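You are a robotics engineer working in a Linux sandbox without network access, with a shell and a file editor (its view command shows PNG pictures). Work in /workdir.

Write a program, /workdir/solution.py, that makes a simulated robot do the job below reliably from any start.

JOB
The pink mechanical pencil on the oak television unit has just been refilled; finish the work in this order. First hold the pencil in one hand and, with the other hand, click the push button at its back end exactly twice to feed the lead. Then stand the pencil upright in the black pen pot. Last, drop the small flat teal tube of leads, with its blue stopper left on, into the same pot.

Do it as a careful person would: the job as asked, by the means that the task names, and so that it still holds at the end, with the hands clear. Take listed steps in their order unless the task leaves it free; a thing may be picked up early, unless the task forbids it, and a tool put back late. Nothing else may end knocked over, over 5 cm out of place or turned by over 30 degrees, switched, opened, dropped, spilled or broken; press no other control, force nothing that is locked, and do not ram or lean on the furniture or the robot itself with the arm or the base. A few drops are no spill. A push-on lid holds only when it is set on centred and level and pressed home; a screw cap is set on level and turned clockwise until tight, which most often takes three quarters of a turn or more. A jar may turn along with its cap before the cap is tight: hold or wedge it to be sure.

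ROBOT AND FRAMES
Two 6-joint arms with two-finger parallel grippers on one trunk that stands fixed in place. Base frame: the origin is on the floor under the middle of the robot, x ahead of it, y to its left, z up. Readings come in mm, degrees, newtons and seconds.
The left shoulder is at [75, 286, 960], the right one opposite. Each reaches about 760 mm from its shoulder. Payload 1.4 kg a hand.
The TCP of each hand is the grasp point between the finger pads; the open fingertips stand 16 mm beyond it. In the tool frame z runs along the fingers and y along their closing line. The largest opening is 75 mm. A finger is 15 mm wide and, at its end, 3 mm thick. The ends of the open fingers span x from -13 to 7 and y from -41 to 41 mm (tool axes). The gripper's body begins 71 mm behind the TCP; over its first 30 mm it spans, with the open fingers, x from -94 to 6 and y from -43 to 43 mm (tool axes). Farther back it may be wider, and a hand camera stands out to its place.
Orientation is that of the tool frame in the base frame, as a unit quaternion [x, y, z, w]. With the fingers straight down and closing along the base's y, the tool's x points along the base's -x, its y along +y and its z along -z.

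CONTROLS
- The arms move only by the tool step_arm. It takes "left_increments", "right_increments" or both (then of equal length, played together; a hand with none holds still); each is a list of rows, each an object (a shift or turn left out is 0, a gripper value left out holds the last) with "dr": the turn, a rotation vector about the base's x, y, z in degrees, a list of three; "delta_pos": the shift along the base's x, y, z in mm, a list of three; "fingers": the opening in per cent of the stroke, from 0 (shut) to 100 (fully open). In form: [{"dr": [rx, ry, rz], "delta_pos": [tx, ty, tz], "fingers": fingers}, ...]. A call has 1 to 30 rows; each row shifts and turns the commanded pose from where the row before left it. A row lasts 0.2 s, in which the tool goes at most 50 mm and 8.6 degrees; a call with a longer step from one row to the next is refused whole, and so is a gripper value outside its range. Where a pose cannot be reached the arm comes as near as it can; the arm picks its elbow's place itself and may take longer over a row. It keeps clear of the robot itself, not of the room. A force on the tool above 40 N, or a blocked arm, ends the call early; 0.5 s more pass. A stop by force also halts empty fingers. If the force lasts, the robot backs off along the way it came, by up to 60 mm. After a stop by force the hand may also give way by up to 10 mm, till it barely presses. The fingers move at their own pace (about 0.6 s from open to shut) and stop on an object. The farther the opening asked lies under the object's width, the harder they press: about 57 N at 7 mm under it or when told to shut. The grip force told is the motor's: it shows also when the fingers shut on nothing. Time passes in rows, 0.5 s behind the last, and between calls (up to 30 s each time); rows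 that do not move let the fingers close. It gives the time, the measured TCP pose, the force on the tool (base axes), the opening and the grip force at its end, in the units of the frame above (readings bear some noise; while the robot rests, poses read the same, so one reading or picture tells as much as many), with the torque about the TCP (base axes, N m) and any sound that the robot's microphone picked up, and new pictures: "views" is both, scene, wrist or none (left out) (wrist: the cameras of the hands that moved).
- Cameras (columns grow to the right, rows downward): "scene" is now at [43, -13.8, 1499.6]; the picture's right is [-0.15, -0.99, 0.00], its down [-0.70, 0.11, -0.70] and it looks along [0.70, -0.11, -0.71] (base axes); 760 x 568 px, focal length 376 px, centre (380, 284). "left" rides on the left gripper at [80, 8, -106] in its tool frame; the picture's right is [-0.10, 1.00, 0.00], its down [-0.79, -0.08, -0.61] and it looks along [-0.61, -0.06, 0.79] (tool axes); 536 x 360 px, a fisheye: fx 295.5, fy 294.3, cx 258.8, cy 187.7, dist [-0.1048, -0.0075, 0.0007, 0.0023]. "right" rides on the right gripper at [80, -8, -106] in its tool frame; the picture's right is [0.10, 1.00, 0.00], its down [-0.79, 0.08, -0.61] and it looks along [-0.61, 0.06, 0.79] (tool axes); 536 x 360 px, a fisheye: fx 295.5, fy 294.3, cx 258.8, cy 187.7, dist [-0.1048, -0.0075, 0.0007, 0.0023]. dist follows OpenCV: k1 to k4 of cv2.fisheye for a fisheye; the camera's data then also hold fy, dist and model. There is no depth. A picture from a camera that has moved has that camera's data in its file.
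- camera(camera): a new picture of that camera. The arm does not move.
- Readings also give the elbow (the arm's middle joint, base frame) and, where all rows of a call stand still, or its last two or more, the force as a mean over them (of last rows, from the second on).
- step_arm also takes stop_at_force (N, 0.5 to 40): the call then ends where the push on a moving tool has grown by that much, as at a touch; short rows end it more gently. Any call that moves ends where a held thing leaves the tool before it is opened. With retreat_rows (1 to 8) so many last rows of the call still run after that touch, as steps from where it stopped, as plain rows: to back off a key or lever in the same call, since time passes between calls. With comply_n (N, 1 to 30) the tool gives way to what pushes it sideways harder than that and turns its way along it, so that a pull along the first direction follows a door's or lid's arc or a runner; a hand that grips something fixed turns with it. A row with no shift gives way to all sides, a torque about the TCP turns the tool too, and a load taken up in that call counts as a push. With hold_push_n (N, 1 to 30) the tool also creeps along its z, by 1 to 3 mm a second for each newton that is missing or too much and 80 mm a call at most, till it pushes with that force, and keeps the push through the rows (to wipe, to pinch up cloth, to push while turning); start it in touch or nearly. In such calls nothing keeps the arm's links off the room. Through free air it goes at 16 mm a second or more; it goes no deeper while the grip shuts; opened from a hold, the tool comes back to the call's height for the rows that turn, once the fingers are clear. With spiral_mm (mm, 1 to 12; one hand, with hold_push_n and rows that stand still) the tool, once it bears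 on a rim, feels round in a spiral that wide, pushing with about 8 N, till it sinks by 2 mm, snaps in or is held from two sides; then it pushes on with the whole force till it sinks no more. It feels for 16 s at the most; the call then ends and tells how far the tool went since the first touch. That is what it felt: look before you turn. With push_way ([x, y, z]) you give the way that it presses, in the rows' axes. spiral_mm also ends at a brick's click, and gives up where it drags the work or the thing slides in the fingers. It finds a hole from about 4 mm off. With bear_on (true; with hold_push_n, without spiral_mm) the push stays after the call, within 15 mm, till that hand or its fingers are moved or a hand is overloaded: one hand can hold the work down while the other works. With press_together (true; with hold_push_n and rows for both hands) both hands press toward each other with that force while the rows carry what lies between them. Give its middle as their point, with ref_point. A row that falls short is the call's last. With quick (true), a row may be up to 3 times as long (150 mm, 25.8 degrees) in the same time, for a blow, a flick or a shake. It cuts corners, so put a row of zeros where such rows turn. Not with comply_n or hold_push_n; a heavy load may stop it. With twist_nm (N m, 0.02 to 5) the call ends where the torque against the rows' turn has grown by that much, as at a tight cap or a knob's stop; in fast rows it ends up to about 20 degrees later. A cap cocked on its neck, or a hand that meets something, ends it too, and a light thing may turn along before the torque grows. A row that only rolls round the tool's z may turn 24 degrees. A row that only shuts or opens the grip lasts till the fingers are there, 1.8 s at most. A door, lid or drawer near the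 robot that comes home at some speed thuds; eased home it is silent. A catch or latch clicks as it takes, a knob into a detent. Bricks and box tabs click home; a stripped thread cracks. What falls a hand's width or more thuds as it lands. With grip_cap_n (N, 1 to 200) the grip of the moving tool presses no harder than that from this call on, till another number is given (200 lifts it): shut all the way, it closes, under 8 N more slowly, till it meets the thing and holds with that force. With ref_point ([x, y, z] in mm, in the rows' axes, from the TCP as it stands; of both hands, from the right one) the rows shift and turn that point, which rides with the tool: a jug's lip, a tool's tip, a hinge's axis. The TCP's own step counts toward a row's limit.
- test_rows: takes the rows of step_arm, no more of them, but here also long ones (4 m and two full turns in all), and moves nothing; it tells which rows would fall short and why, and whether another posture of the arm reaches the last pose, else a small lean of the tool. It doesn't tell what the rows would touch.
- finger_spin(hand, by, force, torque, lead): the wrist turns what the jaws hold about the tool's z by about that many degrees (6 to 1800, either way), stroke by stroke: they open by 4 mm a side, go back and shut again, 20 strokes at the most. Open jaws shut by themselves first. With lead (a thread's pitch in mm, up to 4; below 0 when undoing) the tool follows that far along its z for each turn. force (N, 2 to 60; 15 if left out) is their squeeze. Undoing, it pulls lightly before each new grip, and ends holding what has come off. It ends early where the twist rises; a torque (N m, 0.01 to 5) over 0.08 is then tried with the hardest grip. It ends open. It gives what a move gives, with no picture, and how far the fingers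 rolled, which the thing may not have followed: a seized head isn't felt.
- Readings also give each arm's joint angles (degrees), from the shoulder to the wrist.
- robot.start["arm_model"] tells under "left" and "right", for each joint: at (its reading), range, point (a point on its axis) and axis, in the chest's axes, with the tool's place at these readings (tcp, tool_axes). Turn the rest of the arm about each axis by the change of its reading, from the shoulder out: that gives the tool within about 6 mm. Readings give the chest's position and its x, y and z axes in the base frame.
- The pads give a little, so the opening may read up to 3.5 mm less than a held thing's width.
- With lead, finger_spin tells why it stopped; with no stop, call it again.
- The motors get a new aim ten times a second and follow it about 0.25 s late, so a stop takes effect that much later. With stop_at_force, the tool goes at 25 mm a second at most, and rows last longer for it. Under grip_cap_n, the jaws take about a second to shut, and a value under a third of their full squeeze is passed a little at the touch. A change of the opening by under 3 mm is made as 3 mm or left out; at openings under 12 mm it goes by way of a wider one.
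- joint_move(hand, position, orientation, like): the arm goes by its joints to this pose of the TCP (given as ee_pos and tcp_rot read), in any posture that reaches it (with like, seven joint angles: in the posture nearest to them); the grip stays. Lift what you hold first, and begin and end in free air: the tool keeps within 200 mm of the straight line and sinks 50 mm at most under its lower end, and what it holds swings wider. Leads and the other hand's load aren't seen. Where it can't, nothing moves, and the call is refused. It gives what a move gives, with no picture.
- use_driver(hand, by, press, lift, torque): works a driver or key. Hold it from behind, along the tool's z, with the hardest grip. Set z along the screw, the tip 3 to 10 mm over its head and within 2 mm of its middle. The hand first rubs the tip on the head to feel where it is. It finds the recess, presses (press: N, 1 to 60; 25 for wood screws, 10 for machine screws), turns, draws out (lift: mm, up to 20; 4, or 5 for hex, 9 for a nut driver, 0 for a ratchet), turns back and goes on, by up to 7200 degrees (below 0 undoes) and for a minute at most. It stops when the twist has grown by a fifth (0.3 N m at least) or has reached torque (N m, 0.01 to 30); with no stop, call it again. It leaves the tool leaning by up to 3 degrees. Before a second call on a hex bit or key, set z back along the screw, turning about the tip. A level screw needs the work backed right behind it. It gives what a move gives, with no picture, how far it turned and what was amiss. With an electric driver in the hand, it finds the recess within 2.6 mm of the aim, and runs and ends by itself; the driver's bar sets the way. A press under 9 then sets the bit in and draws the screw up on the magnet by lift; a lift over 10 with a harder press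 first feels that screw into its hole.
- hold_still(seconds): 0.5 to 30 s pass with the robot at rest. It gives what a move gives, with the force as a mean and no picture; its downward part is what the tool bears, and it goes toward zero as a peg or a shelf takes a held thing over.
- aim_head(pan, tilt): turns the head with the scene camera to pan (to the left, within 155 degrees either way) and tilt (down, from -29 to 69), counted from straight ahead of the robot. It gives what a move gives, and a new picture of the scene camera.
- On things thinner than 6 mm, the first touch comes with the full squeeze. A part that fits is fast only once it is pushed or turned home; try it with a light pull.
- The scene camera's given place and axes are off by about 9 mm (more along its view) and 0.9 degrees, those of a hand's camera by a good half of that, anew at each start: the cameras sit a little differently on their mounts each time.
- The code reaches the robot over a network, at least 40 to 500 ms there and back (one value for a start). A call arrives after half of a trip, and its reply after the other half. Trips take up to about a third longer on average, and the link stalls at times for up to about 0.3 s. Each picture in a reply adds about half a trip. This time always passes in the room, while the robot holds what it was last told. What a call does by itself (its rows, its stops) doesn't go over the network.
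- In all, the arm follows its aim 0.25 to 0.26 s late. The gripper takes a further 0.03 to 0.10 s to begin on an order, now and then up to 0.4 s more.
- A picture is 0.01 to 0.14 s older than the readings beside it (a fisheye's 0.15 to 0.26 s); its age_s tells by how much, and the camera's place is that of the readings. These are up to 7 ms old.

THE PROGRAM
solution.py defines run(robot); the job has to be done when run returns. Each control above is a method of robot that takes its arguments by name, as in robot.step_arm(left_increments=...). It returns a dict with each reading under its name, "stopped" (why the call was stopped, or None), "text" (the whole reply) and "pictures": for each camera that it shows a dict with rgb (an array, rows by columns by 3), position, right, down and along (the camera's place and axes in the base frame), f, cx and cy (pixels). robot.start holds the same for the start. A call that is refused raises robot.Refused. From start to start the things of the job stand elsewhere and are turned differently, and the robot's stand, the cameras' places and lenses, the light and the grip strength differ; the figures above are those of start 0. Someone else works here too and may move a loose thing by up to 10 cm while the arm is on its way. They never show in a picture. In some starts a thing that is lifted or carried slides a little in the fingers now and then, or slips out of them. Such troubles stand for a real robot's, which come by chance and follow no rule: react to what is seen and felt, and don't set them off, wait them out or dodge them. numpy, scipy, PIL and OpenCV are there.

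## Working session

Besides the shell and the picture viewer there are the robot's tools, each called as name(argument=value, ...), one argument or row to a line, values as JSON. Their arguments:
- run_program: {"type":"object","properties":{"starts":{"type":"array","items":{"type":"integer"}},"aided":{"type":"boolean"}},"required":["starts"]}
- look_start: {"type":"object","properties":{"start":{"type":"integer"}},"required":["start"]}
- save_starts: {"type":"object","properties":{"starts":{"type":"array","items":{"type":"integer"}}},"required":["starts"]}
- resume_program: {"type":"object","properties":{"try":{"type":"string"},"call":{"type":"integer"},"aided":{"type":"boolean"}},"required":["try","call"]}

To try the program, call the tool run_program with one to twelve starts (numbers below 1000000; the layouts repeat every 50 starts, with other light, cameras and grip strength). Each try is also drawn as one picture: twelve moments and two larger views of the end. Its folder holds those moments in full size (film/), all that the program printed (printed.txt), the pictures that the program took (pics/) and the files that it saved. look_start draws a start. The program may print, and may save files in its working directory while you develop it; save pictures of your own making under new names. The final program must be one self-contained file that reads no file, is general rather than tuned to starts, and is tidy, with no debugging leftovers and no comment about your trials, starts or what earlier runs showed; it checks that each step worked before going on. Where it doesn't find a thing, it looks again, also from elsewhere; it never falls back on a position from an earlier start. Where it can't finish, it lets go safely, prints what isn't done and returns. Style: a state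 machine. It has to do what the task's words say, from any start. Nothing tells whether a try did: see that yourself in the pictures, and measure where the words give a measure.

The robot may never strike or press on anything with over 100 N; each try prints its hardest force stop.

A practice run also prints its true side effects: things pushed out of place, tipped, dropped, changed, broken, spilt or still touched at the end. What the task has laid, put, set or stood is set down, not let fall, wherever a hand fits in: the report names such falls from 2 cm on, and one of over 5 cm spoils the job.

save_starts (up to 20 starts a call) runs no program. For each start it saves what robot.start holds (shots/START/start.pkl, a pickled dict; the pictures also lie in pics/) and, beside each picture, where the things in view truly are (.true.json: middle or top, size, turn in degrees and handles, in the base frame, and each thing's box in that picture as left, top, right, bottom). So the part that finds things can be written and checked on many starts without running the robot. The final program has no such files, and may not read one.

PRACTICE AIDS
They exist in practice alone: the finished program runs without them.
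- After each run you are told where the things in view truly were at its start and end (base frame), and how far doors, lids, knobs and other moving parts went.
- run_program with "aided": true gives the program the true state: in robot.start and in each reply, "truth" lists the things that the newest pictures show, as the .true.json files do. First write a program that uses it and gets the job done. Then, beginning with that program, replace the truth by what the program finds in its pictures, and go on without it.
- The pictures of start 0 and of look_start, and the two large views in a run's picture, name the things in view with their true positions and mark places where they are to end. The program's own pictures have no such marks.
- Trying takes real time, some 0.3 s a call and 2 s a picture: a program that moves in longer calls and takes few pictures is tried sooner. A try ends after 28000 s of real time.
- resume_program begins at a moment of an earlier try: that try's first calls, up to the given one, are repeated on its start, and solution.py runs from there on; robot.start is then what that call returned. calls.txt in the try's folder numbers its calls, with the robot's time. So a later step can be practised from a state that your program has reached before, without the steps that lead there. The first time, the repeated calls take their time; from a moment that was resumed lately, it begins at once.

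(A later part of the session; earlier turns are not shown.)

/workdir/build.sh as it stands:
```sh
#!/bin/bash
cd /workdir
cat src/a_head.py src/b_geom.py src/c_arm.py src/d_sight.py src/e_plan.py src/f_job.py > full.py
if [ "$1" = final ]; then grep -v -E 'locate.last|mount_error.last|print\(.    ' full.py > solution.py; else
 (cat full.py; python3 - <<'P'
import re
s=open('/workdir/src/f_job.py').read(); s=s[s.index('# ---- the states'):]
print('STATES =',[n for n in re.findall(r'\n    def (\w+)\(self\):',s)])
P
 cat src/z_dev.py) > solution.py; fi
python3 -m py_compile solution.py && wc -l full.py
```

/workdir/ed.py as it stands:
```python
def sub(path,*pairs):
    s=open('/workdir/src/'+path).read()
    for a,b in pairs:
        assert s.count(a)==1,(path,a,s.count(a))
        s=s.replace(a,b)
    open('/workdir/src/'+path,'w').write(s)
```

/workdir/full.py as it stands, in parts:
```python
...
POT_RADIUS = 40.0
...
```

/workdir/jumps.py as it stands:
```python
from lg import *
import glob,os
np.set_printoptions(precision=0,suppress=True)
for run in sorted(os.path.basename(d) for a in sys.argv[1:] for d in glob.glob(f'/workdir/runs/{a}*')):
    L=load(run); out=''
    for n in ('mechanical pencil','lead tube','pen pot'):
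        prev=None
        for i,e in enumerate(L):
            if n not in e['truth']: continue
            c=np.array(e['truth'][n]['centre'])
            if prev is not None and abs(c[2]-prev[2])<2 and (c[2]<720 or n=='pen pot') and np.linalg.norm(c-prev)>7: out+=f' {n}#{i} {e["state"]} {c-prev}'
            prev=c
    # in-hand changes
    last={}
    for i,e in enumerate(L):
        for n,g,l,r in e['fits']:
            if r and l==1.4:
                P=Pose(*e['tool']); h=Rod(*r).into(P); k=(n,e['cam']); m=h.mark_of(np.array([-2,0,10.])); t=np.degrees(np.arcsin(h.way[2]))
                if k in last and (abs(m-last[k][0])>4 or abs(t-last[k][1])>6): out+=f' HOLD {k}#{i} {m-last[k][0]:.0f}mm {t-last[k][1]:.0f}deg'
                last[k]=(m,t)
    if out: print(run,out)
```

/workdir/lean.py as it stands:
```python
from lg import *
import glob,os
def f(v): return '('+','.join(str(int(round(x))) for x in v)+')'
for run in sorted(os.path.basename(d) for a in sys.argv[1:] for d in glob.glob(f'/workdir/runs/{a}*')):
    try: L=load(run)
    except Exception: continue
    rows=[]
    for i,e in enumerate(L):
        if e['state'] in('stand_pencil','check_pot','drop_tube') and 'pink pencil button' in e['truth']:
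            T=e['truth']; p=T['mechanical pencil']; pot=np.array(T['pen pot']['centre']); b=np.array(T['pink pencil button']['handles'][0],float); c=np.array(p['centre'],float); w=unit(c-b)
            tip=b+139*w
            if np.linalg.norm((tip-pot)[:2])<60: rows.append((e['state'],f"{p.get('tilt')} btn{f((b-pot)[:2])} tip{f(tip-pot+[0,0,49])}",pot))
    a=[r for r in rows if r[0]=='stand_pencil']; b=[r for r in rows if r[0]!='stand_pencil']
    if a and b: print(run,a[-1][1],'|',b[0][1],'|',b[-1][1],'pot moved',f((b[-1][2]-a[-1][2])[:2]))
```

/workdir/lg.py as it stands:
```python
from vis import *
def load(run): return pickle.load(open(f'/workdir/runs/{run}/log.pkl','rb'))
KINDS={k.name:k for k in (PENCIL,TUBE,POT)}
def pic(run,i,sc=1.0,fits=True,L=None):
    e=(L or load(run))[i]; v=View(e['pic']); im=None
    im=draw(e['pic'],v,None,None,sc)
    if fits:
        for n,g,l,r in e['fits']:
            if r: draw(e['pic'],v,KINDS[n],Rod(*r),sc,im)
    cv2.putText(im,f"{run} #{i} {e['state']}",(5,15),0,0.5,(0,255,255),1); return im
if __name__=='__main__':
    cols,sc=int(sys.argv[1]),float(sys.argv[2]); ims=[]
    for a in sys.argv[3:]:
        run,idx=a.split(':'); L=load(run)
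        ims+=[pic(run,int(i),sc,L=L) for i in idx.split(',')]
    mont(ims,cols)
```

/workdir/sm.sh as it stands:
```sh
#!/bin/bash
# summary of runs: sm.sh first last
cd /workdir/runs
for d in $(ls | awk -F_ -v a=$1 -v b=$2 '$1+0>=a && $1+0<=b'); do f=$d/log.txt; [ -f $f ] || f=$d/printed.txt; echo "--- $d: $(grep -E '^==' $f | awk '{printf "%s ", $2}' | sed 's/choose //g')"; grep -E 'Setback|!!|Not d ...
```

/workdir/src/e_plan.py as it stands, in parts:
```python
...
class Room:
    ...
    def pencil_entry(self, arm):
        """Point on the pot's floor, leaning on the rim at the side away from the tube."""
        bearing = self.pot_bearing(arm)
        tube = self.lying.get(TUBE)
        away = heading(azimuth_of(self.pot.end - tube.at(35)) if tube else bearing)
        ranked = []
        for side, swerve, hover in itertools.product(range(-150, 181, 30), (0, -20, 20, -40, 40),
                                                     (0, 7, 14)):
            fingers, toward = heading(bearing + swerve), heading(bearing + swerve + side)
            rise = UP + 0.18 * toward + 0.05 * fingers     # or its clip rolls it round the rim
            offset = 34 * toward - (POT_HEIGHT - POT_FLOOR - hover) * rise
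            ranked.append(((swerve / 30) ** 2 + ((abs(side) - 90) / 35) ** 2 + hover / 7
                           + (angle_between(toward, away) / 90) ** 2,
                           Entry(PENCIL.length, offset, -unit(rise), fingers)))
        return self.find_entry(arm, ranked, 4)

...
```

run_program(
  starts=[422,423,425,426,427,428,429,430,432,434,435,436],
  aided=true,
)

```text
start 422: the program ran to its end; ended at 275 s after 135 calls; force stops 0; side effects: none; picture: runs/033_start422/film.png
truly, at the start (base frame, mm): mechanical pencil middle [500.0, -61.0, 716.0], turned 0.0 degrees; pen pot middle [657.0, 284.0, 759.0], turned 32.0 degrees; lead tube middle [500.0, 114.0, 713.0], turned 0.0 degrees
truly, at the end (base frame, mm): mechanical pencil middle [663.0, 310.0, 773.0], turned 170.0 degrees; pink pencil button middle [665.0, 326.0, 839.0], slid to -0.0 (shut 0.0, open 3.0); pen pot middle [660.0, 288.0, 759.0], turned 31.0 degrees; lead tube middle [671.0, 283.0, 748.0], turned -90.0 degrees; lead tube cap middle [650.0, 282.0, 720.0], turned -90.0 degrees; pen middle [500.0, 850.0, 715.0], turned -90.0 degrees; top grey drawer middle [471.0, 740.0, 549.0], slid to 0.0 (shut 0.0, open 400.0)
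truly, parts that move: top grey drawer slides from 0 (shut) to 400 (open) mm: 0 at the start, 0 to 0 on the way, 0 at the end; pink pencil button slides from 0 (shut) to 3 (open) mm: -0 at the start, -0 to 3 on the way, -0 at the end; wood door turns from 0 (shut) to 100 (open) degrees: 0 at the start, 0 to 0 on the way, 0 at the end
The job is done.
END t 274.7 click click

start 423: the program ran to its end; ended at 277 s after 130 calls; force stops 0; side effects: none; picture: runs/033_start423/film.png
truly, at the start (base frame, mm): mechanical pencil middle [550.0, -111.0, 716.0], turned 0.0 degrees; pen pot middle [651.0, 250.0, 759.0], turned -129.0 degrees; lead tube middle [550.0, 64.0, 713.0], turned 0.0 degrees
truly, at the end (base frame, mm): mechanical pencil middle [659.0, 276.0, 774.0], turned 144.0 degrees; pink pencil button middle [661.0, 285.0, 842.0], slid to -0.0 (shut 0.0, open 3.0); pen pot middle [653.0, 250.0, 759.0], turned -129.0 degrees; lead tube middle [655.0, 247.0, 732.0], turned -84.0 degrees; pen middle [450.0, 800.0, 715.0], turned -90.0 degrees; pen middle [550.0, 800.0, 715.0], turned -90.0 degrees; lead tube cap middle [624.0, 244.0, 719.0], turned -84.0 degrees; top grey drawer middle [521.0, 690.0, 549.0], slid to 0.0 (shut 0.0, open 400.0)
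truly, parts that move: top grey drawer slides from 0 (shut) to 400 (open) mm: 0 at the start, 0 to 0 on the way, 0 at the end; pink pencil button slides from 0 (shut) to 3 (open) mm: -0 at the start, -0 to 3 on the way, -0 at the end; wood door turns from 0 (shut) to 100 (open) degrees: 0 at the start, 0 to 0 on the way, 0 at the end
The job is done.
END t 277.2 click click

start 425: the program ran to its end; ended at 270 s after 135 calls; force stops 0; side effects: none; picture: runs/033_start425/film.png
truly, at the start (base frame, mm): mechanical pencil middle [500.0, -111.0, 716.0], turned 0.0 degrees; pen pot middle [578.0, 215.0, 759.0], turned -71.0 degrees; lead tube middle [500.0, 64.0, 713.0], turned 0.0 degrees
truly, at the end (base frame, mm): mechanical pencil middle [589.0, 240.0, 774.0], turned -148.0 degrees; pink pencil button middle [588.0, 251.0, 841.0], slid to -0.0 (shut 0.0, open 3.0); pen pot middle [585.0, 215.0, 759.0], turned -70.0 degrees; lead tube middle [602.0, 210.0, 751.0], turned -103.0 degrees; pen middle [400.0, 800.0, 715.0], turned -90.0 degrees; pen middle [500.0, 800.0, 715.0], turned -90.0 degrees; top grey drawer middle [471.0, 690.0, 549.0], slid to 0.0 (shut 0.0, open 400.0); lead tube cap middle [587.0, 211.0, 721.0], turned -103.0 degrees
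truly, parts that move: top grey drawer slides from 0 (shut) to 400 (open) mm: 0 at the start, 0 to 0 on the way, 0 at the end; pink pencil button slides from 0 (shut) to 3 (open) mm: -0 at the start, -0 to 3 on the way, -0 at the end; wood door turns from 0 (shut) to 100 (open) degrees: 0 at the start, 0 to 0 on the way, 0 at the end
The job is done.
END t 269.9 click click

start 426: the program ran to its end; ended at 294 s after 138 calls; force stops 0; side effects: none; picture: runs/033_start426/film.png
truly, at the start (base frame, mm): mechanical pencil middle [500.0, -111.0, 716.0], turned 0.0 degrees; pen pot middle [625.0, 171.0, 759.0], turned 9.0 degrees; lead tube middle [500.0, 64.0, 713.0], turned 0.0 degrees
truly, at the end (base frame, mm): mechanical pencil middle [630.0, 196.0, 774.0], turned 138.0 degrees; pink pencil button middle [634.0, 207.0, 841.0], slid to -0.0 (shut 0.0, open 3.0); pen pot middle [627.0, 172.0, 759.0], turned 9.0 degrees; lead tube middle [639.0, 163.0, 750.0], turned -118.0 degrees; pen middle [400.0, 800.0, 715.0], turned -90.0 degrees; pen middle [500.0, 800.0, 715.0], turned -90.0 degrees; top grey drawer middle [471.0, 690.0, 549.0], slid to 0.0 (shut 0.0, open 400.0); lead tube cap middle [621.0, 167.0, 721.0], turned -118.0 degrees
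truly, parts that move: top grey drawer slides from 0 (shut) to 400 (open) mm: 0 at the start, 0 to 0 on the way, 0 at the end; pink pencil button slides from 0 (shut) to 3 (open) mm: -0 at the start, -0 to 3 on the way, -0 at the end; wood door turns from 0 (shut) to 100 (open) degrees: 0 at the start, 0 to 0 on the way, 0 at the end
The job is done.
END t 294.1 click click

start 427: the program ran to its end; ended at 256 s after 126 calls; force stops 0; side effects: none; picture: runs/033_start427/film.png
truly, at the start (base frame, mm): mechanical pencil middle [450.0, -61.0, 716.0], turned 0.0 degrees; pen pot middle [493.0, 247.0, 759.0], turned 127.0 degrees; lead tube middle [450.0, 114.0, 713.0], turned 0.0 degrees; lead tube cap middle [450.0, 80.0, 713.0], turned 0.0 degrees
truly, at the end (base frame, mm): mechanical pencil middle [513.0, 270.0, 774.0], turned 176.0 degrees; pink pencil button middle [518.0, 282.0, 840.0], slid to -0.0 (shut 0.0, open 3.0); pen pot middle [508.0, 246.0, 759.0], turned 126.0 degrees; lead tube middle [509.0, 245.0, 731.0], turned -99.0 degrees; lead tube cap middle [478.0, 250.0, 744.0], turned -99.0 degrees; top grey drawer middle [421.0, 740.0, 549.0], slid to 0.0 (shut 0.0, open 400.0)
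truly, parts that move: top grey drawer slides from 0 (shut) to 400 (open) mm: 0 at the start, 0 to 0 on the way, 0 at the end; pink pencil button slides from 0 (shut) to 3 (open) mm: -0 at the start, -0 to 3 on the way, -0 at the end; wood door turns from 0 (shut) to 100 (open) degrees: 0 at the start, 0 to 0 on the way, 0 at the end
The job is done.
END t 256.2 click click

start 428: the program ran to its end; ended at 263 s after 127 calls; force stops 0; side effects: none; picture: runs/033_start428/film.png
truly, at the start (base frame, mm): mechanical pencil middle [500.0, -61.0, 716.0], turned 0.0 degrees; pen pot middle [633.0, 241.0, 759.0], turned 93.0 degrees; lead tube middle [500.0, 115.0, 713.0], turned 0.0 degrees
truly, at the end (base frame, mm): mechanical pencil middle [635.0, 268.0, 774.0], turned 180.0 degrees; pink pencil button middle [632.0, 278.0, 841.0], slid to -0.0 (shut 0.0, open 3.0); pen pot middle [636.0, 242.0, 759.0], turned 93.0 degrees; lead tube middle [638.0, 242.0, 733.0], turned -101.0 degrees; lead tube cap middle [607.0, 246.0, 720.0], turned -101.0 degrees; pen middle [500.0, 850.0, 715.0], turned -90.0 degrees; top grey drawer middle [471.0, 740.0, 549.0], slid to 0.0 (shut 0.0, open 400.0)
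truly, parts that move: top grey drawer slides from 0 (shut) to 400 (open) mm: 0 at the start, 0 to 0 on the way, 0 at the end; pink pencil button slides from 0 (shut) to 3 (open) mm: -0 at the start, -0 to 3 on the way, -0 at the end; wood door turns from 0 (shut) to 100 (open) degrees: 0 at the start, 0 to 0 on the way, 0 at the end
The job is done.
END t 262.6 click click

start 429: the program ran to its end; ended at 267 s after 134 calls; force stops 0; side effects: none; picture: runs/033_start429/film.png
truly, at the start (base frame, mm): mechanical pencil middle [500.0, -111.0, 716.0], turned 0.0 degrees; pen pot middle [558.0, 205.0, 759.0], turned 155.0 degrees; lead tube middle [500.0, 65.0, 713.0], turned 0.0 degrees
truly, at the end (base frame, mm): mechanical pencil middle [629.0, 241.0, 772.0], turned 179.0 degrees; pink pencil button middle [636.0, 259.0, 837.0], slid to -0.0 (shut 0.0, open 3.0); pen pot middle [621.0, 222.0, 759.0], turned 154.0 degrees; lead tube middle [639.0, 212.0, 752.0], turned -97.0 degrees; pen middle [400.0, 800.0, 715.0], turned -90.0 degrees; pen middle [500.0, 800.0, 715.0], turned -90.0 degrees; top grey drawer middle [471.0, 690.0, 549.0], slid to 0.0 (shut 0.0, open 400.0); lead tube cap middle [625.0, 211.0, 721.0], turned -97.0 degrees
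truly, parts that move: top grey drawer slides from 0 (shut) to 400 (open) mm: 0 at the start, 0 to 0 on the way, 0 at the end; pink pencil button slides from 0 (shut) to 3 (open) mm: -0 at the start, -0 to 3 on the way, -0 at the end; wood door turns from 0 (shut) to 100 (open) degrees: 0 at the start, 0 to 0 on the way, 0 at the end
The job is done.
END t 267.0 click click

start 430: the program ran to its end; ended at 262 s after 132 calls; force stops 0; side effects: none; picture: runs/033_start430/film.png
truly, at the start (base frame, mm): mechanical pencil middle [500.0, -61.0, 716.0], turned 0.0 degrees; pen pot middle [528.0, 231.0, 759.0], turned 89.0 degrees; lead tube middle [500.0, 114.0, 713.0], turned 0.0 degrees
truly, at the end (base frame, mm): mechanical pencil middle [542.0, 254.0, 774.0], turned -133.0 degrees; pink pencil button middle [546.0, 267.0, 840.0], slid to -0.0 (shut 0.0, open 3.0); pen pot middle [536.0, 232.0, 759.0], turned 89.0 degrees; lead tube middle [518.0, 226.0, 749.0], turned 83.0 degrees; lead tube cap middle [507.0, 227.0, 781.0], turned 83.0 degrees; pen middle [500.0, 850.0, 715.0], turned -90.0 degrees; top grey drawer middle [471.0, 740.0, 549.0], slid to 0.0 (shut 0.0, open 400.0)
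truly, parts that move: top grey drawer slides from 0 (shut) to 400 (open) mm: 0 at the start, 0 to 0 on the way, 0 at the end; pink pencil button slides from 0 (shut) to 3 (open) mm: -0 at the start, -0 to 3 on the way, -0 at the end; wood door turns from 0 (shut) to 100 (open) degrees: 0 at the start, 0 to 0 on the way, 0 at the end
The job is done.
END t 261.9 click click

start 432: the program ran to its end; ended at 279 s after 139 calls; force stops 0; side effects: none; picture: runs/033_start432/film.png
truly, at the start (base frame, mm): mechanical pencil middle [450.0, -111.0, 716.0], turned 0.0 degrees; pen pot middle [606.0, 157.0, 759.0], turned -101.0 degrees; lead tube middle [450.0, 64.0, 713.0], turned 0.0 degrees; lead tube cap middle [450.0, 30.0, 713.0], turned 0.0 degrees
truly, at the end (base frame, mm): mechanical pencil middle [608.0, 157.0, 764.0], turned -107.0 degrees; pink pencil button middle [569.0, 154.0, 820.0], slid to -0.0 (shut 0.0, open 3.0); pen pot middle [607.0, 157.0, 759.0], turned -101.0 degrees; lead tube middle [619.0, 145.0, 745.0], turned -83.0 degrees; pen middle [450.0, 800.0, 715.0], turned -90.0 degrees; top grey drawer middle [421.0, 690.0, 549.0], slid to 0.0 (shut 0.0, open 400.0); pencil cap middle [567.0, 154.0, 823.0], turned -107.0 degrees; lead tube cap middle [599.0, 130.0, 722.0], turned -83.0 degrees
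truly, parts that move: top grey drawer slides from 0 (shut) to 400 (open) mm: 0 at the start, 0 to 0 on the way, 0 at the end; pink pencil button slides from 0 (shut) to 3 (open) mm: -0 at the start, -0 to 3 on the way, -0 at the end; wood door turns from 0 (shut) to 100 (open) degrees: 0 at the start, 0 to 0 on the way, 0 at the end
The job is done.
END t 278.6 click click

start 434: the program ran to its end; ended at 315 s after 150 calls; force stops 0; side effects: none; picture: runs/033_start434/film.png
truly, at the start (base frame, mm): mechanical pencil middle [550.0, -161.0, 716.0], turned 0.0 degrees; pen pot middle [685.0, 235.0, 759.0], turned 90.0 degrees; lead tube middle [550.0, 14.0, 713.0], turned 0.0 degrees
truly, at the end (base frame, mm): mechanical pencil middle [687.0, 236.0, 764.0], turned -58.0 degrees; pink pencil button middle [726.0, 237.0, 820.0], slid to -0.0 (shut 0.0, open 3.0); pen pot middle [688.0, 234.0, 759.0], turned 90.0 degrees; lead tube middle [690.0, 235.0, 733.0], turned -60.0 degrees; pen middle [450.0, 750.0, 715.0], turned -90.0 degrees; pen middle [550.0, 750.0, 715.0], turned -90.0 degrees; top grey drawer middle [521.0, 640.0, 549.0], slid to 0.0 (shut 0.0, open 400.0); lead tube cap middle [663.0, 220.0, 719.0], turned -60.0 degrees
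truly, parts that move: top grey drawer slides from 0 (shut) to 400 (open) mm: 0 at the start, 0 to 0 on the way, 0 at the end; pink pencil button slides from 0 (shut) to 3 (open) mm: -0 at the start, -0 to 3 on the way, -0 at the end; wood door turns from 0 (shut) to 100 (open) degrees: 0 at the start, 0 to 0 on the way, 0 at the end
The job is done.
END t 314.6 click click

start 435: the program ran to its end; ended at 275 s after 129 calls; force stops 0; side effects: none; picture: runs/033_start435/film.png
truly, at the start (base frame, mm): mechanical pencil middle [500.0, -61.0, 716.0], turned 0.0 degrees; pen pot middle [596.0, 160.0, 759.0], turned -97.0 degrees; lead tube middle [500.0, 114.0, 713.0], turned 0.0 degrees
truly, at the end (base frame, mm): mechanical pencil middle [589.0, 165.0, 764.0], turned 174.0 degrees; pink pencil button middle [608.0, 200.0, 820.0], slid to -0.0 (shut 0.0, open 3.0); pen pot middle [597.0, 163.0, 759.0], turned -98.0 degrees; lead tube middle [600.0, 160.0, 731.0], turned -23.0 degrees; lead tube cap middle [612.0, 189.0, 744.0], turned -23.0 degrees; pen middle [500.0, 850.0, 715.0], turned -90.0 degrees; top grey drawer middle [471.0, 740.0, 549.0], slid to 0.0 (shut 0.0, open 400.0)
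truly, parts that move: top grey drawer slides from 0 (shut) to 400 (open) mm: 0 at the start, 0 to 0 on the way, 0 at the end; pink pencil button slides from 0 (shut) to 3 (open) mm: -0 at the start, -0 to 3 on the way, -0 at the end; wood door turns from 0 (shut) to 100 (open) degrees: 0 at the start, 0 to 0 on the way, 0 at the end
The job is done.
END t 274.9 click click

start 436: the program ran to its end; ended at 258 s after 129 calls; force stops 0; side effects: none; picture: runs/033_start436/film.png
truly, at the start (base frame, mm): mechanical pencil middle [450.0, -161.0, 716.0], turned 0.0 degrees; pen pot middle [512.0, 204.0, 759.0], turned 91.0 degrees; lead tube middle [450.0, 14.0, 713.0], turned 0.0 degrees; lead tube cap middle [450.0, -20.0, 713.0], turned 0.0 degrees
truly, at the end (base frame, mm): mechanical pencil middle [526.0, 227.0, 774.0], turned -178.0 degrees; pink pencil button middle [537.0, 235.0, 840.0], slid to -0.0 (shut 0.0, open 3.0); pen pot middle [516.0, 204.0, 759.0], turned 92.0 degrees; lead tube middle [527.0, 210.0, 751.0], turned -142.0 degrees; pen middle [450.0, 750.0, 715.0], turned -90.0 degrees; pen middle [350.0, 750.0, 715.0], turned -90.0 degrees; top grey drawer middle [421.0, 640.0, 549.0], slid to 0.0 (shut 0.0, open 400.0); television middle [826.0, 637.0, 1012.0], turned -90.0 degrees
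truly, parts that move: top grey drawer slides from 0 (shut) to 400 (open) mm: 0 at the start, 0 to 0 on the way, 0 at the end; pink pencil button slides from 0 (shut) to 3 (open) mm: -0 at the start, -0 to 3 on the way, -0 at the end; wood door turns from 0 (shut) to 100 (open) degrees: 0 at the start, 0 to 0 on the way, 0 at the end
The job is done.
END t 258.2 click click
```

```bash
cd /workdir && python3 lean.py 031 032 033 | cut -c5-; python3 jumps.py 032 033
```

```text
start104 12 btn(-7,40) tip(-11,10,87) | 12 btn(-6,40) tip(-6,10,5) | 12 btn(-6,40) tip(-6,10,5) pot moved (1,0)
start315 13 btn(13,44) tip(-1,16,84) | 13 btn(9,41) tip(-3,9,5) | 13 btn(9,41) tip(-3,9,5) pot moved (10,2)
start317 10 btn(21,32) tip(2,16,88) | 9 btn(22,30) tip(6,16,5) | 9 btn(22,30) tip(6,16,5) pot moved (2,1)
start319 10 btn(13,37) tip(2,16,80) | 10 btn(9,38) tip(0,17,5) | 10 btn(9,38) tip(0,17,5) pot moved (1,1)
start320 11 btn(-16,28) tip(-7,5,86) | 35 btn(-7,44) tip(0,-36,6) | 35 btn(1,45) tip(4,-35,6) pot moved (4,0)
start324 8 btn(7,35) tip(5,16,85) | 35 btn(-40,18) tip(36,-10,6) | 35 btn(-40,17) tip(35,-11,5) pot moved (3,-1)
start331 13 btn(17,42) tip(0,16,89) | 13 btn(19,37) tip(1,9,5) | 13 btn(19,37) tip(1,9,5) pot moved (7,4)
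start356 11 btn(18,37) tip(0,16,89) | 11 btn(18,35) tip(2,14,5) | 11 btn(18,35) tip(2,14,5) pot moved (3,1)
start358 12 btn(9,47) tip(0,19,75) | 13 btn(5,40) tip(-4,10,5) | 13 btn(5,40) tip(-4,10,5) pot moved (5,1)
start317 10 btn(21,33) tip(2,17,86) | 9 btn(22,33) tip(4,15,5) | 9 btn(22,33) tip(4,15,5) pot moved (1,1)
start324 8 btn(7,34) tip(2,15,82) | 35 btn(-44,-7) tip(35,4,5) | 35 btn(-44,-7) tip(35,-3,5) pot moved (0,0)
start367 10 btn(20,34) tip(1,16,87) | 10 btn(25,29) tip(6,15,5) | 10 btn(24,30) tip(6,14,5) pot moved (2,0)
start381 14 btn(16,42) tip(-1,12,88) | 15 btn(15,39) tip(1,8,5) | 14 btn(15,39) tip(1,8,5) pot moved (5,4)
start383 8 btn(-1,36) tip(-6,17,87) | 9 btn(3,39) tip(1,16,5) | 9 btn(3,39) tip(1,16,5) pot moved (1,-1)
start391 13 btn(10,47) tip(-1,17,89) | 14 btn(11,41) tip(2,8,5) | 13 btn(11,40) tip(4,8,5) pot moved (4,5)
start406 11 btn(15,38) tip(-2,17,88) | 10 btn(17,36) tip(5,15,5) | 10 btn(17,36) tip(5,15,5) pot moved (3,0)
start408 12 btn(9,46) tip(0,20,82) | 12 btn(10,38) tip(7,10,5) | 12 btn(10,38) tip(7,10,5) pot moved (2,3)
start422 14 btn(7,46) tip(0,13,81) | 14 btn(5,41) tip(1,8,5) | 14 btn(5,41) tip(1,8,5) pot moved (3,4)
start423 8 btn(7,38) tip(-2,20,82) | 8 btn(8,36) tip(5,19,5) | 8 btn(8,36) tip(5,19,5) pot moved (2,0)
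start425 8 btn(1,43) tip(-1,22,77) | 9 btn(2,38) tip(6,15,5) | 9 btn(2,38) tip(6,15,5) pot moved (7,0)
start426 10 btn(9,38) tip(-2,17,84) | 10 btn(8,37) tip(-1,14,5) | 10 btn(8,37) tip(-1,14,5) pot moved (2,1)
start427 11 btn(13,39) tip(-1,16,91) | 11 btn(11,38) tip(0,13,5) | 11 btn(10,38) tip(1,13,5) pot moved (15,-1)
start428 9 btn(-2,41) tip(-5,20,85) | 10 btn(-5,38) tip(2,17,5) | 10 btn(-5,38) tip(2,17,5) pot moved (3,1)
start429 17 btn(17,43) tip(-2,6,87) | 17 btn(16,40) tip(2,3,5) | 17 btn(16,40) tip(2,3,5) pot moved (6,11)
start430 11 btn(13,35) tip(1,11,86) | 11 btn(10,37) tip(3,10,5) | 11 btn(10,37) tip(3,10,5) pot moved (8,1)
start432 8 btn(10,35) tip(1,19,79) | 35 btn(-44,-4) tip(35,3,5) | 35 btn(-44,-3) tip(35,2,5) pot moved (1,0)
start434 8 btn(-1,29) tip(-6,10,85) | 35 btn(44,3) tip(-35,1,5) | 35 btn(44,3) tip(-35,1,5) pot moved (3,-1)
start435 11 btn(10,43) tip(0,19,90) | 11 btn(11,38) tip(2,11,5) | 35 btn(14,42) tip(-24,-28,5) pot moved (1,3)
start436 10 btn(15,36) tip(-1,17,87) | 11 btn(23,32) tip(0,14,5) | 11 btn(22,33) tip(1,15,5) pot moved (4,0)
032_start317  HOLD ('tube of leads', 'left')#38 16mm 2deg
032_start367  HOLD ('tube of leads', 'left')#39 15mm 7deg
032_start406  HOLD ('tube of leads', 'left')#39 19mm 9deg
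033_start422  HOLD ('tube of leads', 'left')#34 -2mm 8deg
033_start427  pen pot#24 check_pot [15. -1.  0.]
033_start429  pen pot#10 click [57.  6.  0.] pen pot#25 check_pot [ 6. 11.  0.]
033_start430  pen pot#24 check_pot [8. 1. 0.]
033_start435  HOLD ('tube of leads', 'left')#31 -4mm -1deg HOLD ('tube of leads', 'left')#32 -13mm 13deg
```

```bash
cd /workdir && python3 - <<'P'
from ed import sub
sub('e_plan.py',('offset = 34 * toward','offset = (POT_RADIUS - 1) * toward'))
P
./build.sh
```

```text
1352 full.py
```

run_program(
  starts=[437,438,439,440,442,443,445,446,447,448,449,450],
)

```text
start 437: the program ran to its end; ended at 260 s after 129 calls; force stops 0; side effects: none; picture: runs/034_start437/film.png
truly, at the start (base frame, mm): mechanical pencil middle [450.0, -61.0, 716.0], turned 0.0 degrees; pen pot middle [477.0, 275.0, 759.0], turned 41.0 degrees; lead tube middle [450.0, 114.0, 713.0], turned 0.0 degrees
truly, at the end (base frame, mm): mechanical pencil middle [486.0, 305.0, 774.0], turned 178.0 degrees; pink pencil button middle [490.0, 317.0, 840.0], slid to -0.0 (shut 0.0, open 3.0); pen pot middle [485.0, 280.0, 759.0], turned 42.0 degrees; lead tube middle [486.0, 279.0, 732.0], turned 55.0 degrees; lead tube cap middle [463.0, 300.0, 745.0], turned 55.0 degrees; top grey drawer middle [421.0, 740.0, 549.0], slid to 0.0 (shut 0.0, open 400.0)
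truly, parts that move: top grey drawer slides from 0 (shut) to 400 (open) mm: 0 at the start, 0 to 0 on the way, 0 at the end; pink pencil button slides from 0 (shut) to 3 (open) mm: -0 at the start, -0 to 3 on the way, -0 at the end; wood door turns from 0 (shut) to 100 (open) degrees: 0 at the start, 0 to 0 on the way, 0 at the end
The job is done.
END t 259.8 click click

start 438: the program ran to its end; ended at 398 s after 192 calls; force stops 0; side effects: pen pot tipped; pen pot was pushed out of place; picture: runs/034_start438/film.png
truly, at the start (base frame, mm): mechanical pencil middle [450.0, -111.0, 716.0], turned 0.0 degrees; pen pot middle [547.0, 177.0, 759.0], turned -67.0 degrees; lead tube middle [450.0, 64.0, 713.0], turned 0.0 degrees
truly, at the end (base frame, mm): mechanical pencil middle [561.0, 191.0, 716.0], turned -142.0 degrees; pink pencil button middle [517.0, 243.0, 715.0], slid to -0.0 (shut 0.0, open 3.0); pen pot middle [412.0, 174.0, 750.0], turned -15.0 degrees; lead tube middle [450.0, 64.0, 713.0], turned 0.0 degrees; pen middle [450.0, 800.0, 715.0], turned -90.0 degrees; pen middle [350.0, 800.0, 715.0], turned -90.0 degrees; top grey drawer middle [421.0, 690.0, 549.0], slid to 0.0 (shut 0.0, open 400.0)
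truly, parts that move: top grey drawer slides from 0 (shut) to 400 (open) mm: 0 at the start, 0 to 0 on the way, 0 at the end; pink pencil button slides from 0 (shut) to 3 (open) mm: -0 at the start, -0 to 3 on the way, -0 at the end; wood door turns from 0 (shut) to 100 (open) degrees: 0 at the start, 0 to 0 on the way, 0 at the end
Setback: the left arm was stopped: stopped in row 7 (left hand): the arm was blocked; the commanded pose is now the measured one.
Setback: the pot is not where it was.
Setback: the pot is not where it was.
Setback: the pot is not where it was.
Setback: the pot is not where it was.
Setback: the pot is not where it was.
Setback: the pot is not where it was.
Not done: the pencil is not in the pot; the tube of leads is not in the pot.
END t 397.6 click click thud, thud

start 439: the program ran to its end; ended at 273 s after 133 calls; force stops 0; side effects: none; picture: runs/034_start439/film.png
truly, at the start (base frame, mm): mechanical pencil middle [550.0, -61.0, 716.0], turned 0.0 degrees; pen pot middle [619.0, 314.0, 759.0], turned -61.0 degrees; lead tube middle [550.0, 115.0, 713.0], turned 0.0 degrees
truly, at the end (base frame, mm): mechanical pencil middle [623.0, 320.0, 764.0], turned -104.0 degrees; pink pencil button middle [659.0, 306.0, 820.0], slid to -0.0 (shut 0.0, open 3.0); pen pot middle [624.0, 317.0, 759.0], turned -61.0 degrees; lead tube middle [607.0, 316.0, 750.0], turned -119.0 degrees; pen middle [450.0, 850.0, 715.0], turned -90.0 degrees; pen middle [550.0, 850.0, 715.0], turned -90.0 degrees; top grey drawer middle [521.0, 740.0, 549.0], slid to 0.0 (shut 0.0, open 400.0)
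truly, parts that move: top grey drawer slides from 0 (shut) to 400 (open) mm: 0 at the start, 0 to 0 on the way, 0 at the end; pink pencil button slides from 0 (shut) to 3 (open) mm: -0 at the start, -0 to 3 on the way, -0 at the end; wood door turns from 0 (shut) to 100 (open) degrees: 0 at the start, 0 to 0 on the way, 0 at the end
The job is done.
END t 273.4 click click

start 440: the program ran to its end; ended at 292 s after 137 calls; force stops 0; side effects: none; picture: runs/034_start440/film.png
truly, at the start (base frame, mm): mechanical pencil middle [550.0, -111.0, 716.0], turned 0.0 degrees; pen pot middle [703.0, 214.0, 759.0], turned 170.0 degrees; lead tube middle [550.0, 64.0, 713.0], turned 0.0 degrees
truly, at the end (base frame, mm): mechanical pencil middle [687.0, 233.0, 773.0], turned -160.0 degrees; pink pencil button middle [679.0, 244.0, 840.0], slid to -0.0 (shut 0.0, open 3.0); pen pot middle [704.0, 216.0, 759.0], turned 171.0 degrees; lead tube middle [706.0, 217.0, 734.0], turned -71.0 degrees; pen middle [450.0, 800.0, 715.0], turned -90.0 degrees; pen middle [550.0, 800.0, 715.0], turned -90.0 degrees; top grey drawer middle [521.0, 690.0, 549.0], slid to 0.0 (shut 0.0, open 400.0); lead tube cap middle [676.0, 207.0, 719.0], turned -71.0 degrees
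truly, parts that move: top grey drawer slides from 0 (shut) to 400 (open) mm: 0 at the start, 0 to 0 on the way, 0 at the end; pink pencil button slides from 0 (shut) to 3 (open) mm: -0 at the start, -0 to 3 on the way, -0 at the end; wood door turns from 0 (shut) to 100 (open) degrees: 0 at the start, 0 to 0 on the way, 0 at the end
The job is done.
END t 291.4 click click

start 442: the program ran to its end; ended at 275 s after 136 calls; force stops 0; side effects: none; picture: runs/034_start442/film.png
truly, at the start (base frame, mm): mechanical pencil middle [450.0, -111.0, 716.0], turned 0.0 degrees; pen pot middle [577.0, 178.0, 759.0], turned 40.0 degrees; lead tube middle [450.0, 64.0, 713.0], turned 0.0 degrees
truly, at the end (base frame, mm): mechanical pencil middle [590.0, 203.0, 774.0], turned 152.0 degrees; pink pencil button middle [598.0, 213.0, 841.0], slid to -0.0 (shut 0.0, open 3.0); pen pot middle [580.0, 180.0, 759.0], turned 38.0 degrees; lead tube middle [591.0, 168.0, 750.0], turned -122.0 degrees; top grey drawer middle [421.0, 690.0, 549.0], slid to 0.0 (shut 0.0, open 400.0); lead tube cap middle [573.0, 170.0, 722.0], turned -122.0 degrees
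truly, parts that move: top grey drawer slides from 0 (shut) to 400 (open) mm: 0 at the start, 0 to 0 on the way, 0 at the end; pink pencil button slides from 0 (shut) to 3 (open) mm: -0 at the start, -0 to 3 on the way, -0 at the end; wood door turns from 0 (shut) to 100 (open) degrees: 0 at the start, 0 to 0 on the way, 0 at the end
The job is done.
END t 274.5 click click

start 443: the program ran to its end; ended at 261 s after 131 calls; force stops 0; side effects: none; picture: runs/034_start443/film.png
truly, at the start (base frame, mm): mechanical pencil middle [500.0, -161.0, 716.0], turned 0.0 degrees; pen pot middle [582.0, 191.0, 759.0], turned 54.0 degrees; lead tube middle [500.0, 14.0, 713.0], turned 0.0 degrees
truly, at the end (base frame, mm): mechanical pencil middle [590.0, 219.0, 774.0], turned -133.0 degrees; pink pencil button middle [595.0, 232.0, 841.0], slid to -0.0 (shut 0.0, open 3.0); pen pot middle [586.0, 195.0, 759.0], turned 51.0 degrees; lead tube middle [588.0, 195.0, 733.0], turned -101.0 degrees; pen middle [400.0, 750.0, 715.0], turned -90.0 degrees; pen middle [500.0, 750.0, 715.0], turned -90.0 degrees; top grey drawer middle [471.0, 640.0, 549.0], slid to 0.0 (shut 0.0, open 400.0); lead tube cap middle [557.0, 201.0, 719.0], turned -101.0 degrees; eraser middle [550.0, 880.0, 716.0], turned -75.0 degrees
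truly, parts that move: top grey drawer slides from 0 (shut) to 400 (open) mm: 0 at the start, 0 to 0 on the way, 0 at the end; pink pencil button slides from 0 (shut) to 3 (open) mm: -0 at the start, -0 to 3 on the way, -0 at the end; wood door turns from 0 (shut) to 100 (open) degrees: 0 at the start, 0 to 0 on the way, 0 at the end
The job is done.
END t 260.5 click click

start 445: the program ran to its end; ended at 303 s after 158 calls; force stops 0; side effects: none; picture: runs/034_start445/film.png
truly, at the start (base frame, mm): mechanical pencil middle [550.0, -161.0, 716.0], turned 0.0 degrees; pen pot middle [675.0, 215.0, 759.0], turned -5.0 degrees; lead tube middle [550.0, 14.0, 713.0], turned 0.0 degrees
truly, at the end (base frame, mm): mechanical pencil middle [679.0, 244.0, 774.0], turned -178.0 degrees; pink pencil button middle [679.0, 254.0, 841.0], slid to -0.0 (shut 0.0, open 3.0); pen pot middle [677.0, 217.0, 759.0], turned -4.0 degrees; lead tube middle [694.0, 208.0, 752.0], turned -98.0 degrees; pen middle [450.0, 750.0, 715.0], turned -90.0 degrees; pen middle [550.0, 750.0, 715.0], turned -90.0 degrees; top grey drawer middle [521.0, 640.0, 549.0], slid to 0.0 (shut 0.0, open 400.0); lead tube cap middle [682.0, 210.0, 720.0], turned -98.0 degrees; eraser middle [600.0, 880.0, 716.0], turned -75.0 degrees
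truly, parts that move: top grey drawer slides from 0 (shut) to 400 (open) mm: 0 at the start, 0 to 0 on the way, 0 at the end; pink pencil button slides from 0 (shut) to 3 (open) mm: -0 at the start, -0 to 3 on the way, -0 at the end; wood door turns from 0 (shut) to 100 (open) degrees: 0 at the start, 0 to 0 on the way, 0 at the end
The job is done.
END t 302.5 click click

start 446: the program ran to its end; ended at 293 s after 135 calls; force stops 0; side effects: none; picture: runs/034_start446/film.png
truly, at the start (base frame, mm): mechanical pencil middle [500.0, -111.0, 716.0], turned 0.0 degrees; pen pot middle [580.0, 166.0, 759.0], turned 111.0 degrees; lead tube middle [500.0, 64.0, 713.0], turned 0.0 degrees; lead tube cap middle [500.0, 30.0, 713.0], turned 0.0 degrees
truly, at the end (base frame, mm): mechanical pencil middle [592.0, 195.0, 774.0], turned 173.0 degrees; pink pencil button middle [593.0, 205.0, 841.0], slid to -0.0 (shut 0.0, open 3.0); pen pot middle [587.0, 169.0, 759.0], turned 107.0 degrees; lead tube middle [588.0, 166.0, 736.0], turned 54.0 degrees; pen middle [400.0, 800.0, 715.0], turned -90.0 degrees; pen middle [500.0, 800.0, 715.0], turned -90.0 degrees; top grey drawer middle [471.0, 690.0, 549.0], slid to 0.0 (shut 0.0, open 400.0)
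truly, parts that move: top grey drawer slides from 0 (shut) to 400 (open) mm: 0 at the start, 0 to 0 on the way, 0 at the end; pink pencil button slides from 0 (shut) to 3 (open) mm: -0 at the start, -0 to 3 on the way, -0 at the end; wood door turns from 0 (shut) to 100 (open) degrees: 0 at the start, 0 to 0 on the way, 0 at the end
The job is done.
END t 292.6 click click

start 447: the program ran to its end; ended at 306 s after 139 calls; force stops 0; side effects: none; picture: runs/034_start447/film.png
truly, at the start (base frame, mm): mechanical pencil middle [550.0, -161.0, 716.0], turned 0.0 degrees; pen pot middle [640.0, 236.0, 759.0], turned 33.0 degrees; lead tube middle [550.0, 14.0, 713.0], turned 0.0 degrees
truly, at the end (base frame, mm): mechanical pencil middle [642.0, 242.0, 764.0], turned -81.0 degrees; pink pencil button middle [677.0, 226.0, 820.0], slid to -0.0 (shut 0.0, open 3.0); pen pot middle [641.0, 239.0, 759.0], turned 33.0 degrees; lead tube middle [626.0, 238.0, 749.0], turned -126.0 degrees; pen middle [450.0, 750.0, 715.0], turned -90.0 degrees; pen middle [550.0, 750.0, 715.0], turned -90.0 degrees; top grey drawer middle [521.0, 640.0, 549.0], slid to 0.0 (shut 0.0, open 400.0)
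truly, parts that move: top grey drawer slides from 0 (shut) to 400 (open) mm: 0 at the start, 0 to 0 on the way, 0 at the end; pink pencil button slides from 0 (shut) to 3 (open) mm: -0 at the start, -0 to 3 on the way, -0 at the end; wood door turns from 0 (shut) to 100 (open) degrees: 0 at the start, 0 to 0 on the way, 0 at the end
The job is done.
END t 306.0 click click

start 448: the program ran to its end; ended at 280 s after 133 calls; force stops 0; side effects: none; picture: runs/034_start448/film.png
truly, at the start (base frame, mm): mechanical pencil middle [500.0, -111.0, 716.0], turned 0.0 degrees; pen pot middle [647.0, 171.0, 759.0], turned 23.0 degrees; lead tube middle [500.0, 64.0, 713.0], turned 0.0 degrees
truly, at the end (base frame, mm): mechanical pencil middle [651.0, 180.0, 764.0], turned -86.0 degrees; pink pencil button middle [686.0, 164.0, 820.0], slid to -0.0 (shut 0.0, open 3.0); pen pot middle [651.0, 177.0, 759.0], turned 24.0 degrees; lead tube middle [667.0, 161.0, 753.0], turned -104.0 degrees; pen middle [400.0, 800.0, 715.0], turned -90.0 degrees; pen middle [500.0, 800.0, 715.0], turned -90.0 degrees; top grey drawer middle [471.0, 690.0, 549.0], slid to 0.0 (shut 0.0, open 400.0); lead tube cap middle [655.0, 161.0, 721.0], turned -104.0 degrees
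truly, parts that move: top grey drawer slides from 0 (shut) to 400 (open) mm: 0 at the start, 0 to 0 on the way, 0 at the end; pink pencil button slides from 0 (shut) to 3 (open) mm: -0 at the start, -0 to 3 on the way, -0 at the end; wood door turns from 0 (shut) to 100 (open) degrees: 0 at the start, 0 to 0 on the way, 0 at the end
The job is done.
END t 280.2 click click

start 449: the program ran to its end; ended at 280 s after 139 calls; force stops 0; side effects: none; picture: runs/034_start449/film.png
truly, at the start (base frame, mm): mechanical pencil middle [500.0, -111.0, 716.0], turned 0.0 degrees; pen pot middle [518.0, 244.0, 759.0], turned 153.0 degrees; lead tube middle [500.0, 64.0, 713.0], turned 0.0 degrees
truly, at the end (base frame, mm): mechanical pencil middle [524.0, 273.0, 773.0], turned 148.0 degrees; pink pencil button middle [524.0, 286.0, 840.0], slid to -0.0 (shut 0.0, open 3.0); pen pot middle [520.0, 249.0, 759.0], turned 153.0 degrees; lead tube middle [523.0, 248.0, 734.0], turned -78.0 degrees; lead tube cap middle [492.0, 242.0, 719.0], turned -78.0 degrees; pen middle [400.0, 800.0, 715.0], turned -90.0 degrees; pen middle [500.0, 800.0, 715.0], turned -90.0 degrees; top grey drawer middle [471.0, 690.0, 549.0], slid to 0.0 (shut 0.0, open 400.0)
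truly, parts that move: top grey drawer slides from 0 (shut) to 400 (open) mm: 0 at the start, 0 to 0 on the way, 0 at the end; pink pencil button slides from 0 (shut) to 3 (open) mm: -0 at the start, -0 to 3 on the way, -0 at the end; wood door turns from 0 (shut) to 100 (open) degrees: 0 at the start, 0 to 0 on the way, 0 at the end
The job is done.
END t 279.7 click click

start 450: the program ran to its end; ended at 297 s after 136 calls; force stops 0; side effects: none; picture: runs/034_start450/film.png
truly, at the start (base frame, mm): mechanical pencil middle [500.0, -161.0, 716.0], turned 0.0 degrees; pen pot middle [614.0, 230.0, 759.0], turned -87.0 degrees; lead tube middle [500.0, 14.0, 713.0], turned 0.0 degrees
truly, at the end (base frame, mm): mechanical pencil middle [619.0, 262.0, 773.0], turned 173.0 degrees; pink pencil button middle [628.0, 278.0, 838.0], slid to -0.0 (shut 0.0, open 3.0); pen pot middle [619.0, 241.0, 759.0], turned -91.0 degrees; lead tube middle [621.0, 242.0, 732.0], turned -76.0 degrees; pen middle [400.0, 750.0, 715.0], turned -90.0 degrees; pen middle [500.0, 750.0, 715.0], turned -90.0 degrees; lead tube cap middle [590.0, 234.0, 719.0], turned -76.0 degrees; top grey drawer middle [471.0, 640.0, 549.0], slid to 0.0 (shut 0.0, open 400.0); eraser middle [550.0, 880.0, 716.0], turned -75.0 degrees
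truly, parts that move: top grey drawer slides from 0 (shut) to 400 (open) mm: 0 at the start, 0 to 0 on the way, 0 at the end; pink pencil button slides from 0 (shut) to 3 (open) mm: -0 at the start, -0 to 3 on the way, -0 at the end; wood door turns from 0 (shut) to 100 (open) degrees: 0 at the start, 0 to 0 on the way, 0 at the end
The job is done.
END t 297.1 click click
```

```bash
cd /workdir && ./sm.sh 34 34 | grep -A3 438 | cut -c1-260; grep -n -B42 -A14 -m1 'Setback' runs/034_start438/log.txt | cut -c1-175
```

```text
--- 034_start438: calibrate survey fetch click hand_over stand_pencil recover survey stand_pencil check_pot recover survey recover survey recover survey recover survey recover survey finish 
   !! stops so far: 1
   !! stopped in row 7 (left hand): the arm was blocked; the commanded pose is now the measured one
   !! stops so far: 1
54-    see#13 left pencil [65 65 65 65 65 65] end [429.  -30.7 820. ] way [100  -6   4] tool [-16.9  37.6  -3.8] [-4 99 11]
55-  slide left at [406.2 -32.8 805.4] trail [ 1.8 -0.8 -1.9] gap 0.0 q [ 37  35 110  -2  61 -44]
56-    see#14 left pencil [69 69 69 69 69 39] end [428.6 -30.8 821.3] way [100  -6   4] tool [-8.2 24.4 -9.6] [ 0 99 14]
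57-  push left at [430.4 -35.8 802.6] trail [13.5 -0.   2.3] gap 0.0 q [ 35  40 101   5  59 -46]
58-  push left at [436.1 -36.1 801.8] trail [19.7 -0.5  3.5] gap 0.0 q [ 35  41  98   8  57 -46]
59-   !! heard: click
60-  push left at [442.5 -37.5 801. ] trail [25.3  0.2  4.8] gap 0.0 q [ 34  43  94  11  57 -47]
61-  push left at [449.8 -40.  798.8] trail [31.9  1.8  7.5] gap 0.0 q [ 34  46  90  14  56 -47]
62-  push left at [399.8 -31.1 798.9] trail [ 0.4 -1.3  6.3] gap 0.0 q [ 38  35 112  -3  61 -44]
63-    see#15 left pencil [68 68 68 68 68 40] end [428.7 -28.4 820.2] way [100  -8   5] tool [-10.7  31.6 -13.3] [-1 99 14]
64-  slide left at [382.   74.3 901.9] trail [ 1.7 -0.2  8.3] gap 0.0 q [ 25  10 119  21  54 -57]
65-== hand_over t=110.7 clicks 2
66-    see#16 scene pen pot [16 15 11  9  9  8] NONE
67-  swing right at [483.1 -38.5 859.8] trail [-0.8  0.1  4.2] gap 8.7 q [17 49 74 47 56 81]
68-    see#17 right pencil [62 62 62 62 62 37] end [448.2  19.  883.3] way [ 49 -73 -47] tool [69.6 -1.8 15. ] [-100    2   -5]
69-  swing left at [373.5  20.9 894.2] trail [-2.1 -0.7  0.8] gap 36.0 q [ 51  15 151 -53 128  81]
70-    see#18 left pencil [56 56 56 56 56 56] end [457.4  30.1 855.4] way [ 52 -70 -49] tool [-17.8  20.6  88.8] [65  0 76]
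71-  slide left at [421.6  21.  858.1] trail [ 0.5 -0.9 -0.2] gap 36.0 q [ 45  30 144 -62 125  78]
72-    see#19 left pencil [65 65 65 65 65 65] end [462.5  26.8 855.4] way [ 52 -71 -48] tool [-14.4  -3.7  38.7] [69 -1 73]
73-  slide left at [467.9  10.8 846.9] trail [ 0.9  1.  -4.9] gap 36.0 q [ 41  37 134 -61 121  76]
74-    see#20 left pencil [71 71 71 71 71 42] end [463.9  23.2 857.1] way [ 51 -71 -48] tool [-13.9  -2.6  -8.6] [69  0 73]
75-  set_fingers left at [468.3   9.7 847.5] trail [ 0.5  2.1 -5.5] gap 8.7 q [ 41  37 134 -61 121  77]
76-  set_fingers right at [482.8 -38.2 860.1] trail [-0.5 -0.2  3.9] gap 35.7 q [17 49 74 47 56 81]
77-  slide right at [484.7 -71.7 906.3] trail [ 1.2 -1.5  7.1] gap 35.7 q [13 46 69 59 56 75]
78-    see#21 left pencil [78 78 78 78 78 46] end [462.3  23.4 855.5] way [ 51 -72 -47] tool [-13.7   0.2 -10.1] [69 -1 72]
79-  swing right at [ 292.  -432.4  978.8] trail [-2.1 -2.8 -2. ] gap 35.7 q [-30  -5 109  61  90   0]
80-== stand_pencil t=147.1 clicks 2
81-  swing left at [477.2   1.8 955.1] trail [ 2.  -0.4  7.3] gap 8.7 q [ 41  24 134 -60 120  76]
82-  swing left at [442.2 203.3 981.8] trail [ 0.  -0.2  6.7] gap 8.7 q [ 14  -5 119  17  90   0]
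83-  swing left at [434.6 202.7 895.6] trail [-0.5  0.  -3.8] gap 8.7 q [ 15   8 120  18  90   0]
84-    see#22 left pencil [83 83 83 83 83 51] end [443.2 199.5 911.2] way [-18   5 -98] tool [-16.4  -0.9  -7.7] [71  0 71]
85-    see#22 left pen pot [44 44 25 25 16 16] end [546.4 188.9 777.5] way [  -5    6 -100] tool [-25.1  15.3 160.5] [62  5 78]
86-  find_entry -> {'mark': 139, 'offset': array([  0.3,  22.6, -94. ]), 'way': array([-0.1, -0.2, -1. ]), 'fingers': array([ 1. , -0.2,  0. ])}
87-  swing left at [554.7 232.4 953.7] trail [ 1.9  1.6 -0.8] gap 8.7 q [ 3 21 95 19 76 -1]
88-  swing left at [557.  231.7 927.4] trail [ 0.6  1.9 -6.3] gap 8.7 q [ 3 25 95 18 76 -1]
89-    see#23 left pencil [81 81 81 81 81 51] end [564.5 232.1 943.6] way [ -7 -17 -98] tool [-16.5  -0.7  -6.9] [71 -1 71]
90-  find_entry -> {'mark': 139, 'offset': array([  0.3,  22.6, -94. ]), 'way': array([-0.1, -0.2, -1. ]), 'fingers': array([ 1. , -0.2,  0. ])}
91-  slide left at [557.6 231.7 888.8] trail [ -6.2   4.  -10.5] gap 8.7 q [ 3 28 99 10 76 -1]
92-    see#24 left pen pot [34 34 34 34 34 33] end [553.3 179.9 787.6] way [-10   7 -99] tool [ 68.6 -33.   84.6] [75 21 63]
93-   !! stops so far: 1
94-   !! stopped in row 7 (left hand): the arm was blocked; the commanded pose is now the measured one
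95-   !! stops so far: 1
96:Setback: the left arm was stopped: stopped in row 7 (left hand): the arm was blocked; the commanded pose is now the measured one.
97-== recover t=185.2 clicks 2
98-   !! stops so far: 1
99-  swing left at [572.9 213.  862.5] trail [ 4.7 -2.7 11. ] gap 8.7 q [  5  32 104  -3  77   2]
100-   !! stops so far: 1
101-  swing left at [576.9 212.  902.6] trail [ 4.5 -2.  11.5] gap 8.7 q [  5  27 104  -3  77   2]
102-   !! stops so far: 1
103-  swing left at [577.8 212.1 944.1] trail [ 4.5 -2.2 11.9] gap 8.7 q [  5  22 104  -3  77   2]
104-   !! stops so far: 1
105-  set_fingers right at [ 291.5 -432.2  978.4] trail [-1.6 -3.  -1.6] gap 35.7 q [-30  -5 109  61  90   0]
106-   !! stops so far: 1
107-  slide right at [ 286.9 -428.  1003.3] trail [-2.1 -2.4  3.8] gap 35.7 q [-29  -6 104  67  90   0]
108-== survey t=195.2 clicks 2
109-   !! stops so far: 1
110-  swing left at [575.5 212.8 978.2] trail [ 4.  -2.4 11.3] gap 8.7 q [  5  17 104  -2  77   2]
```

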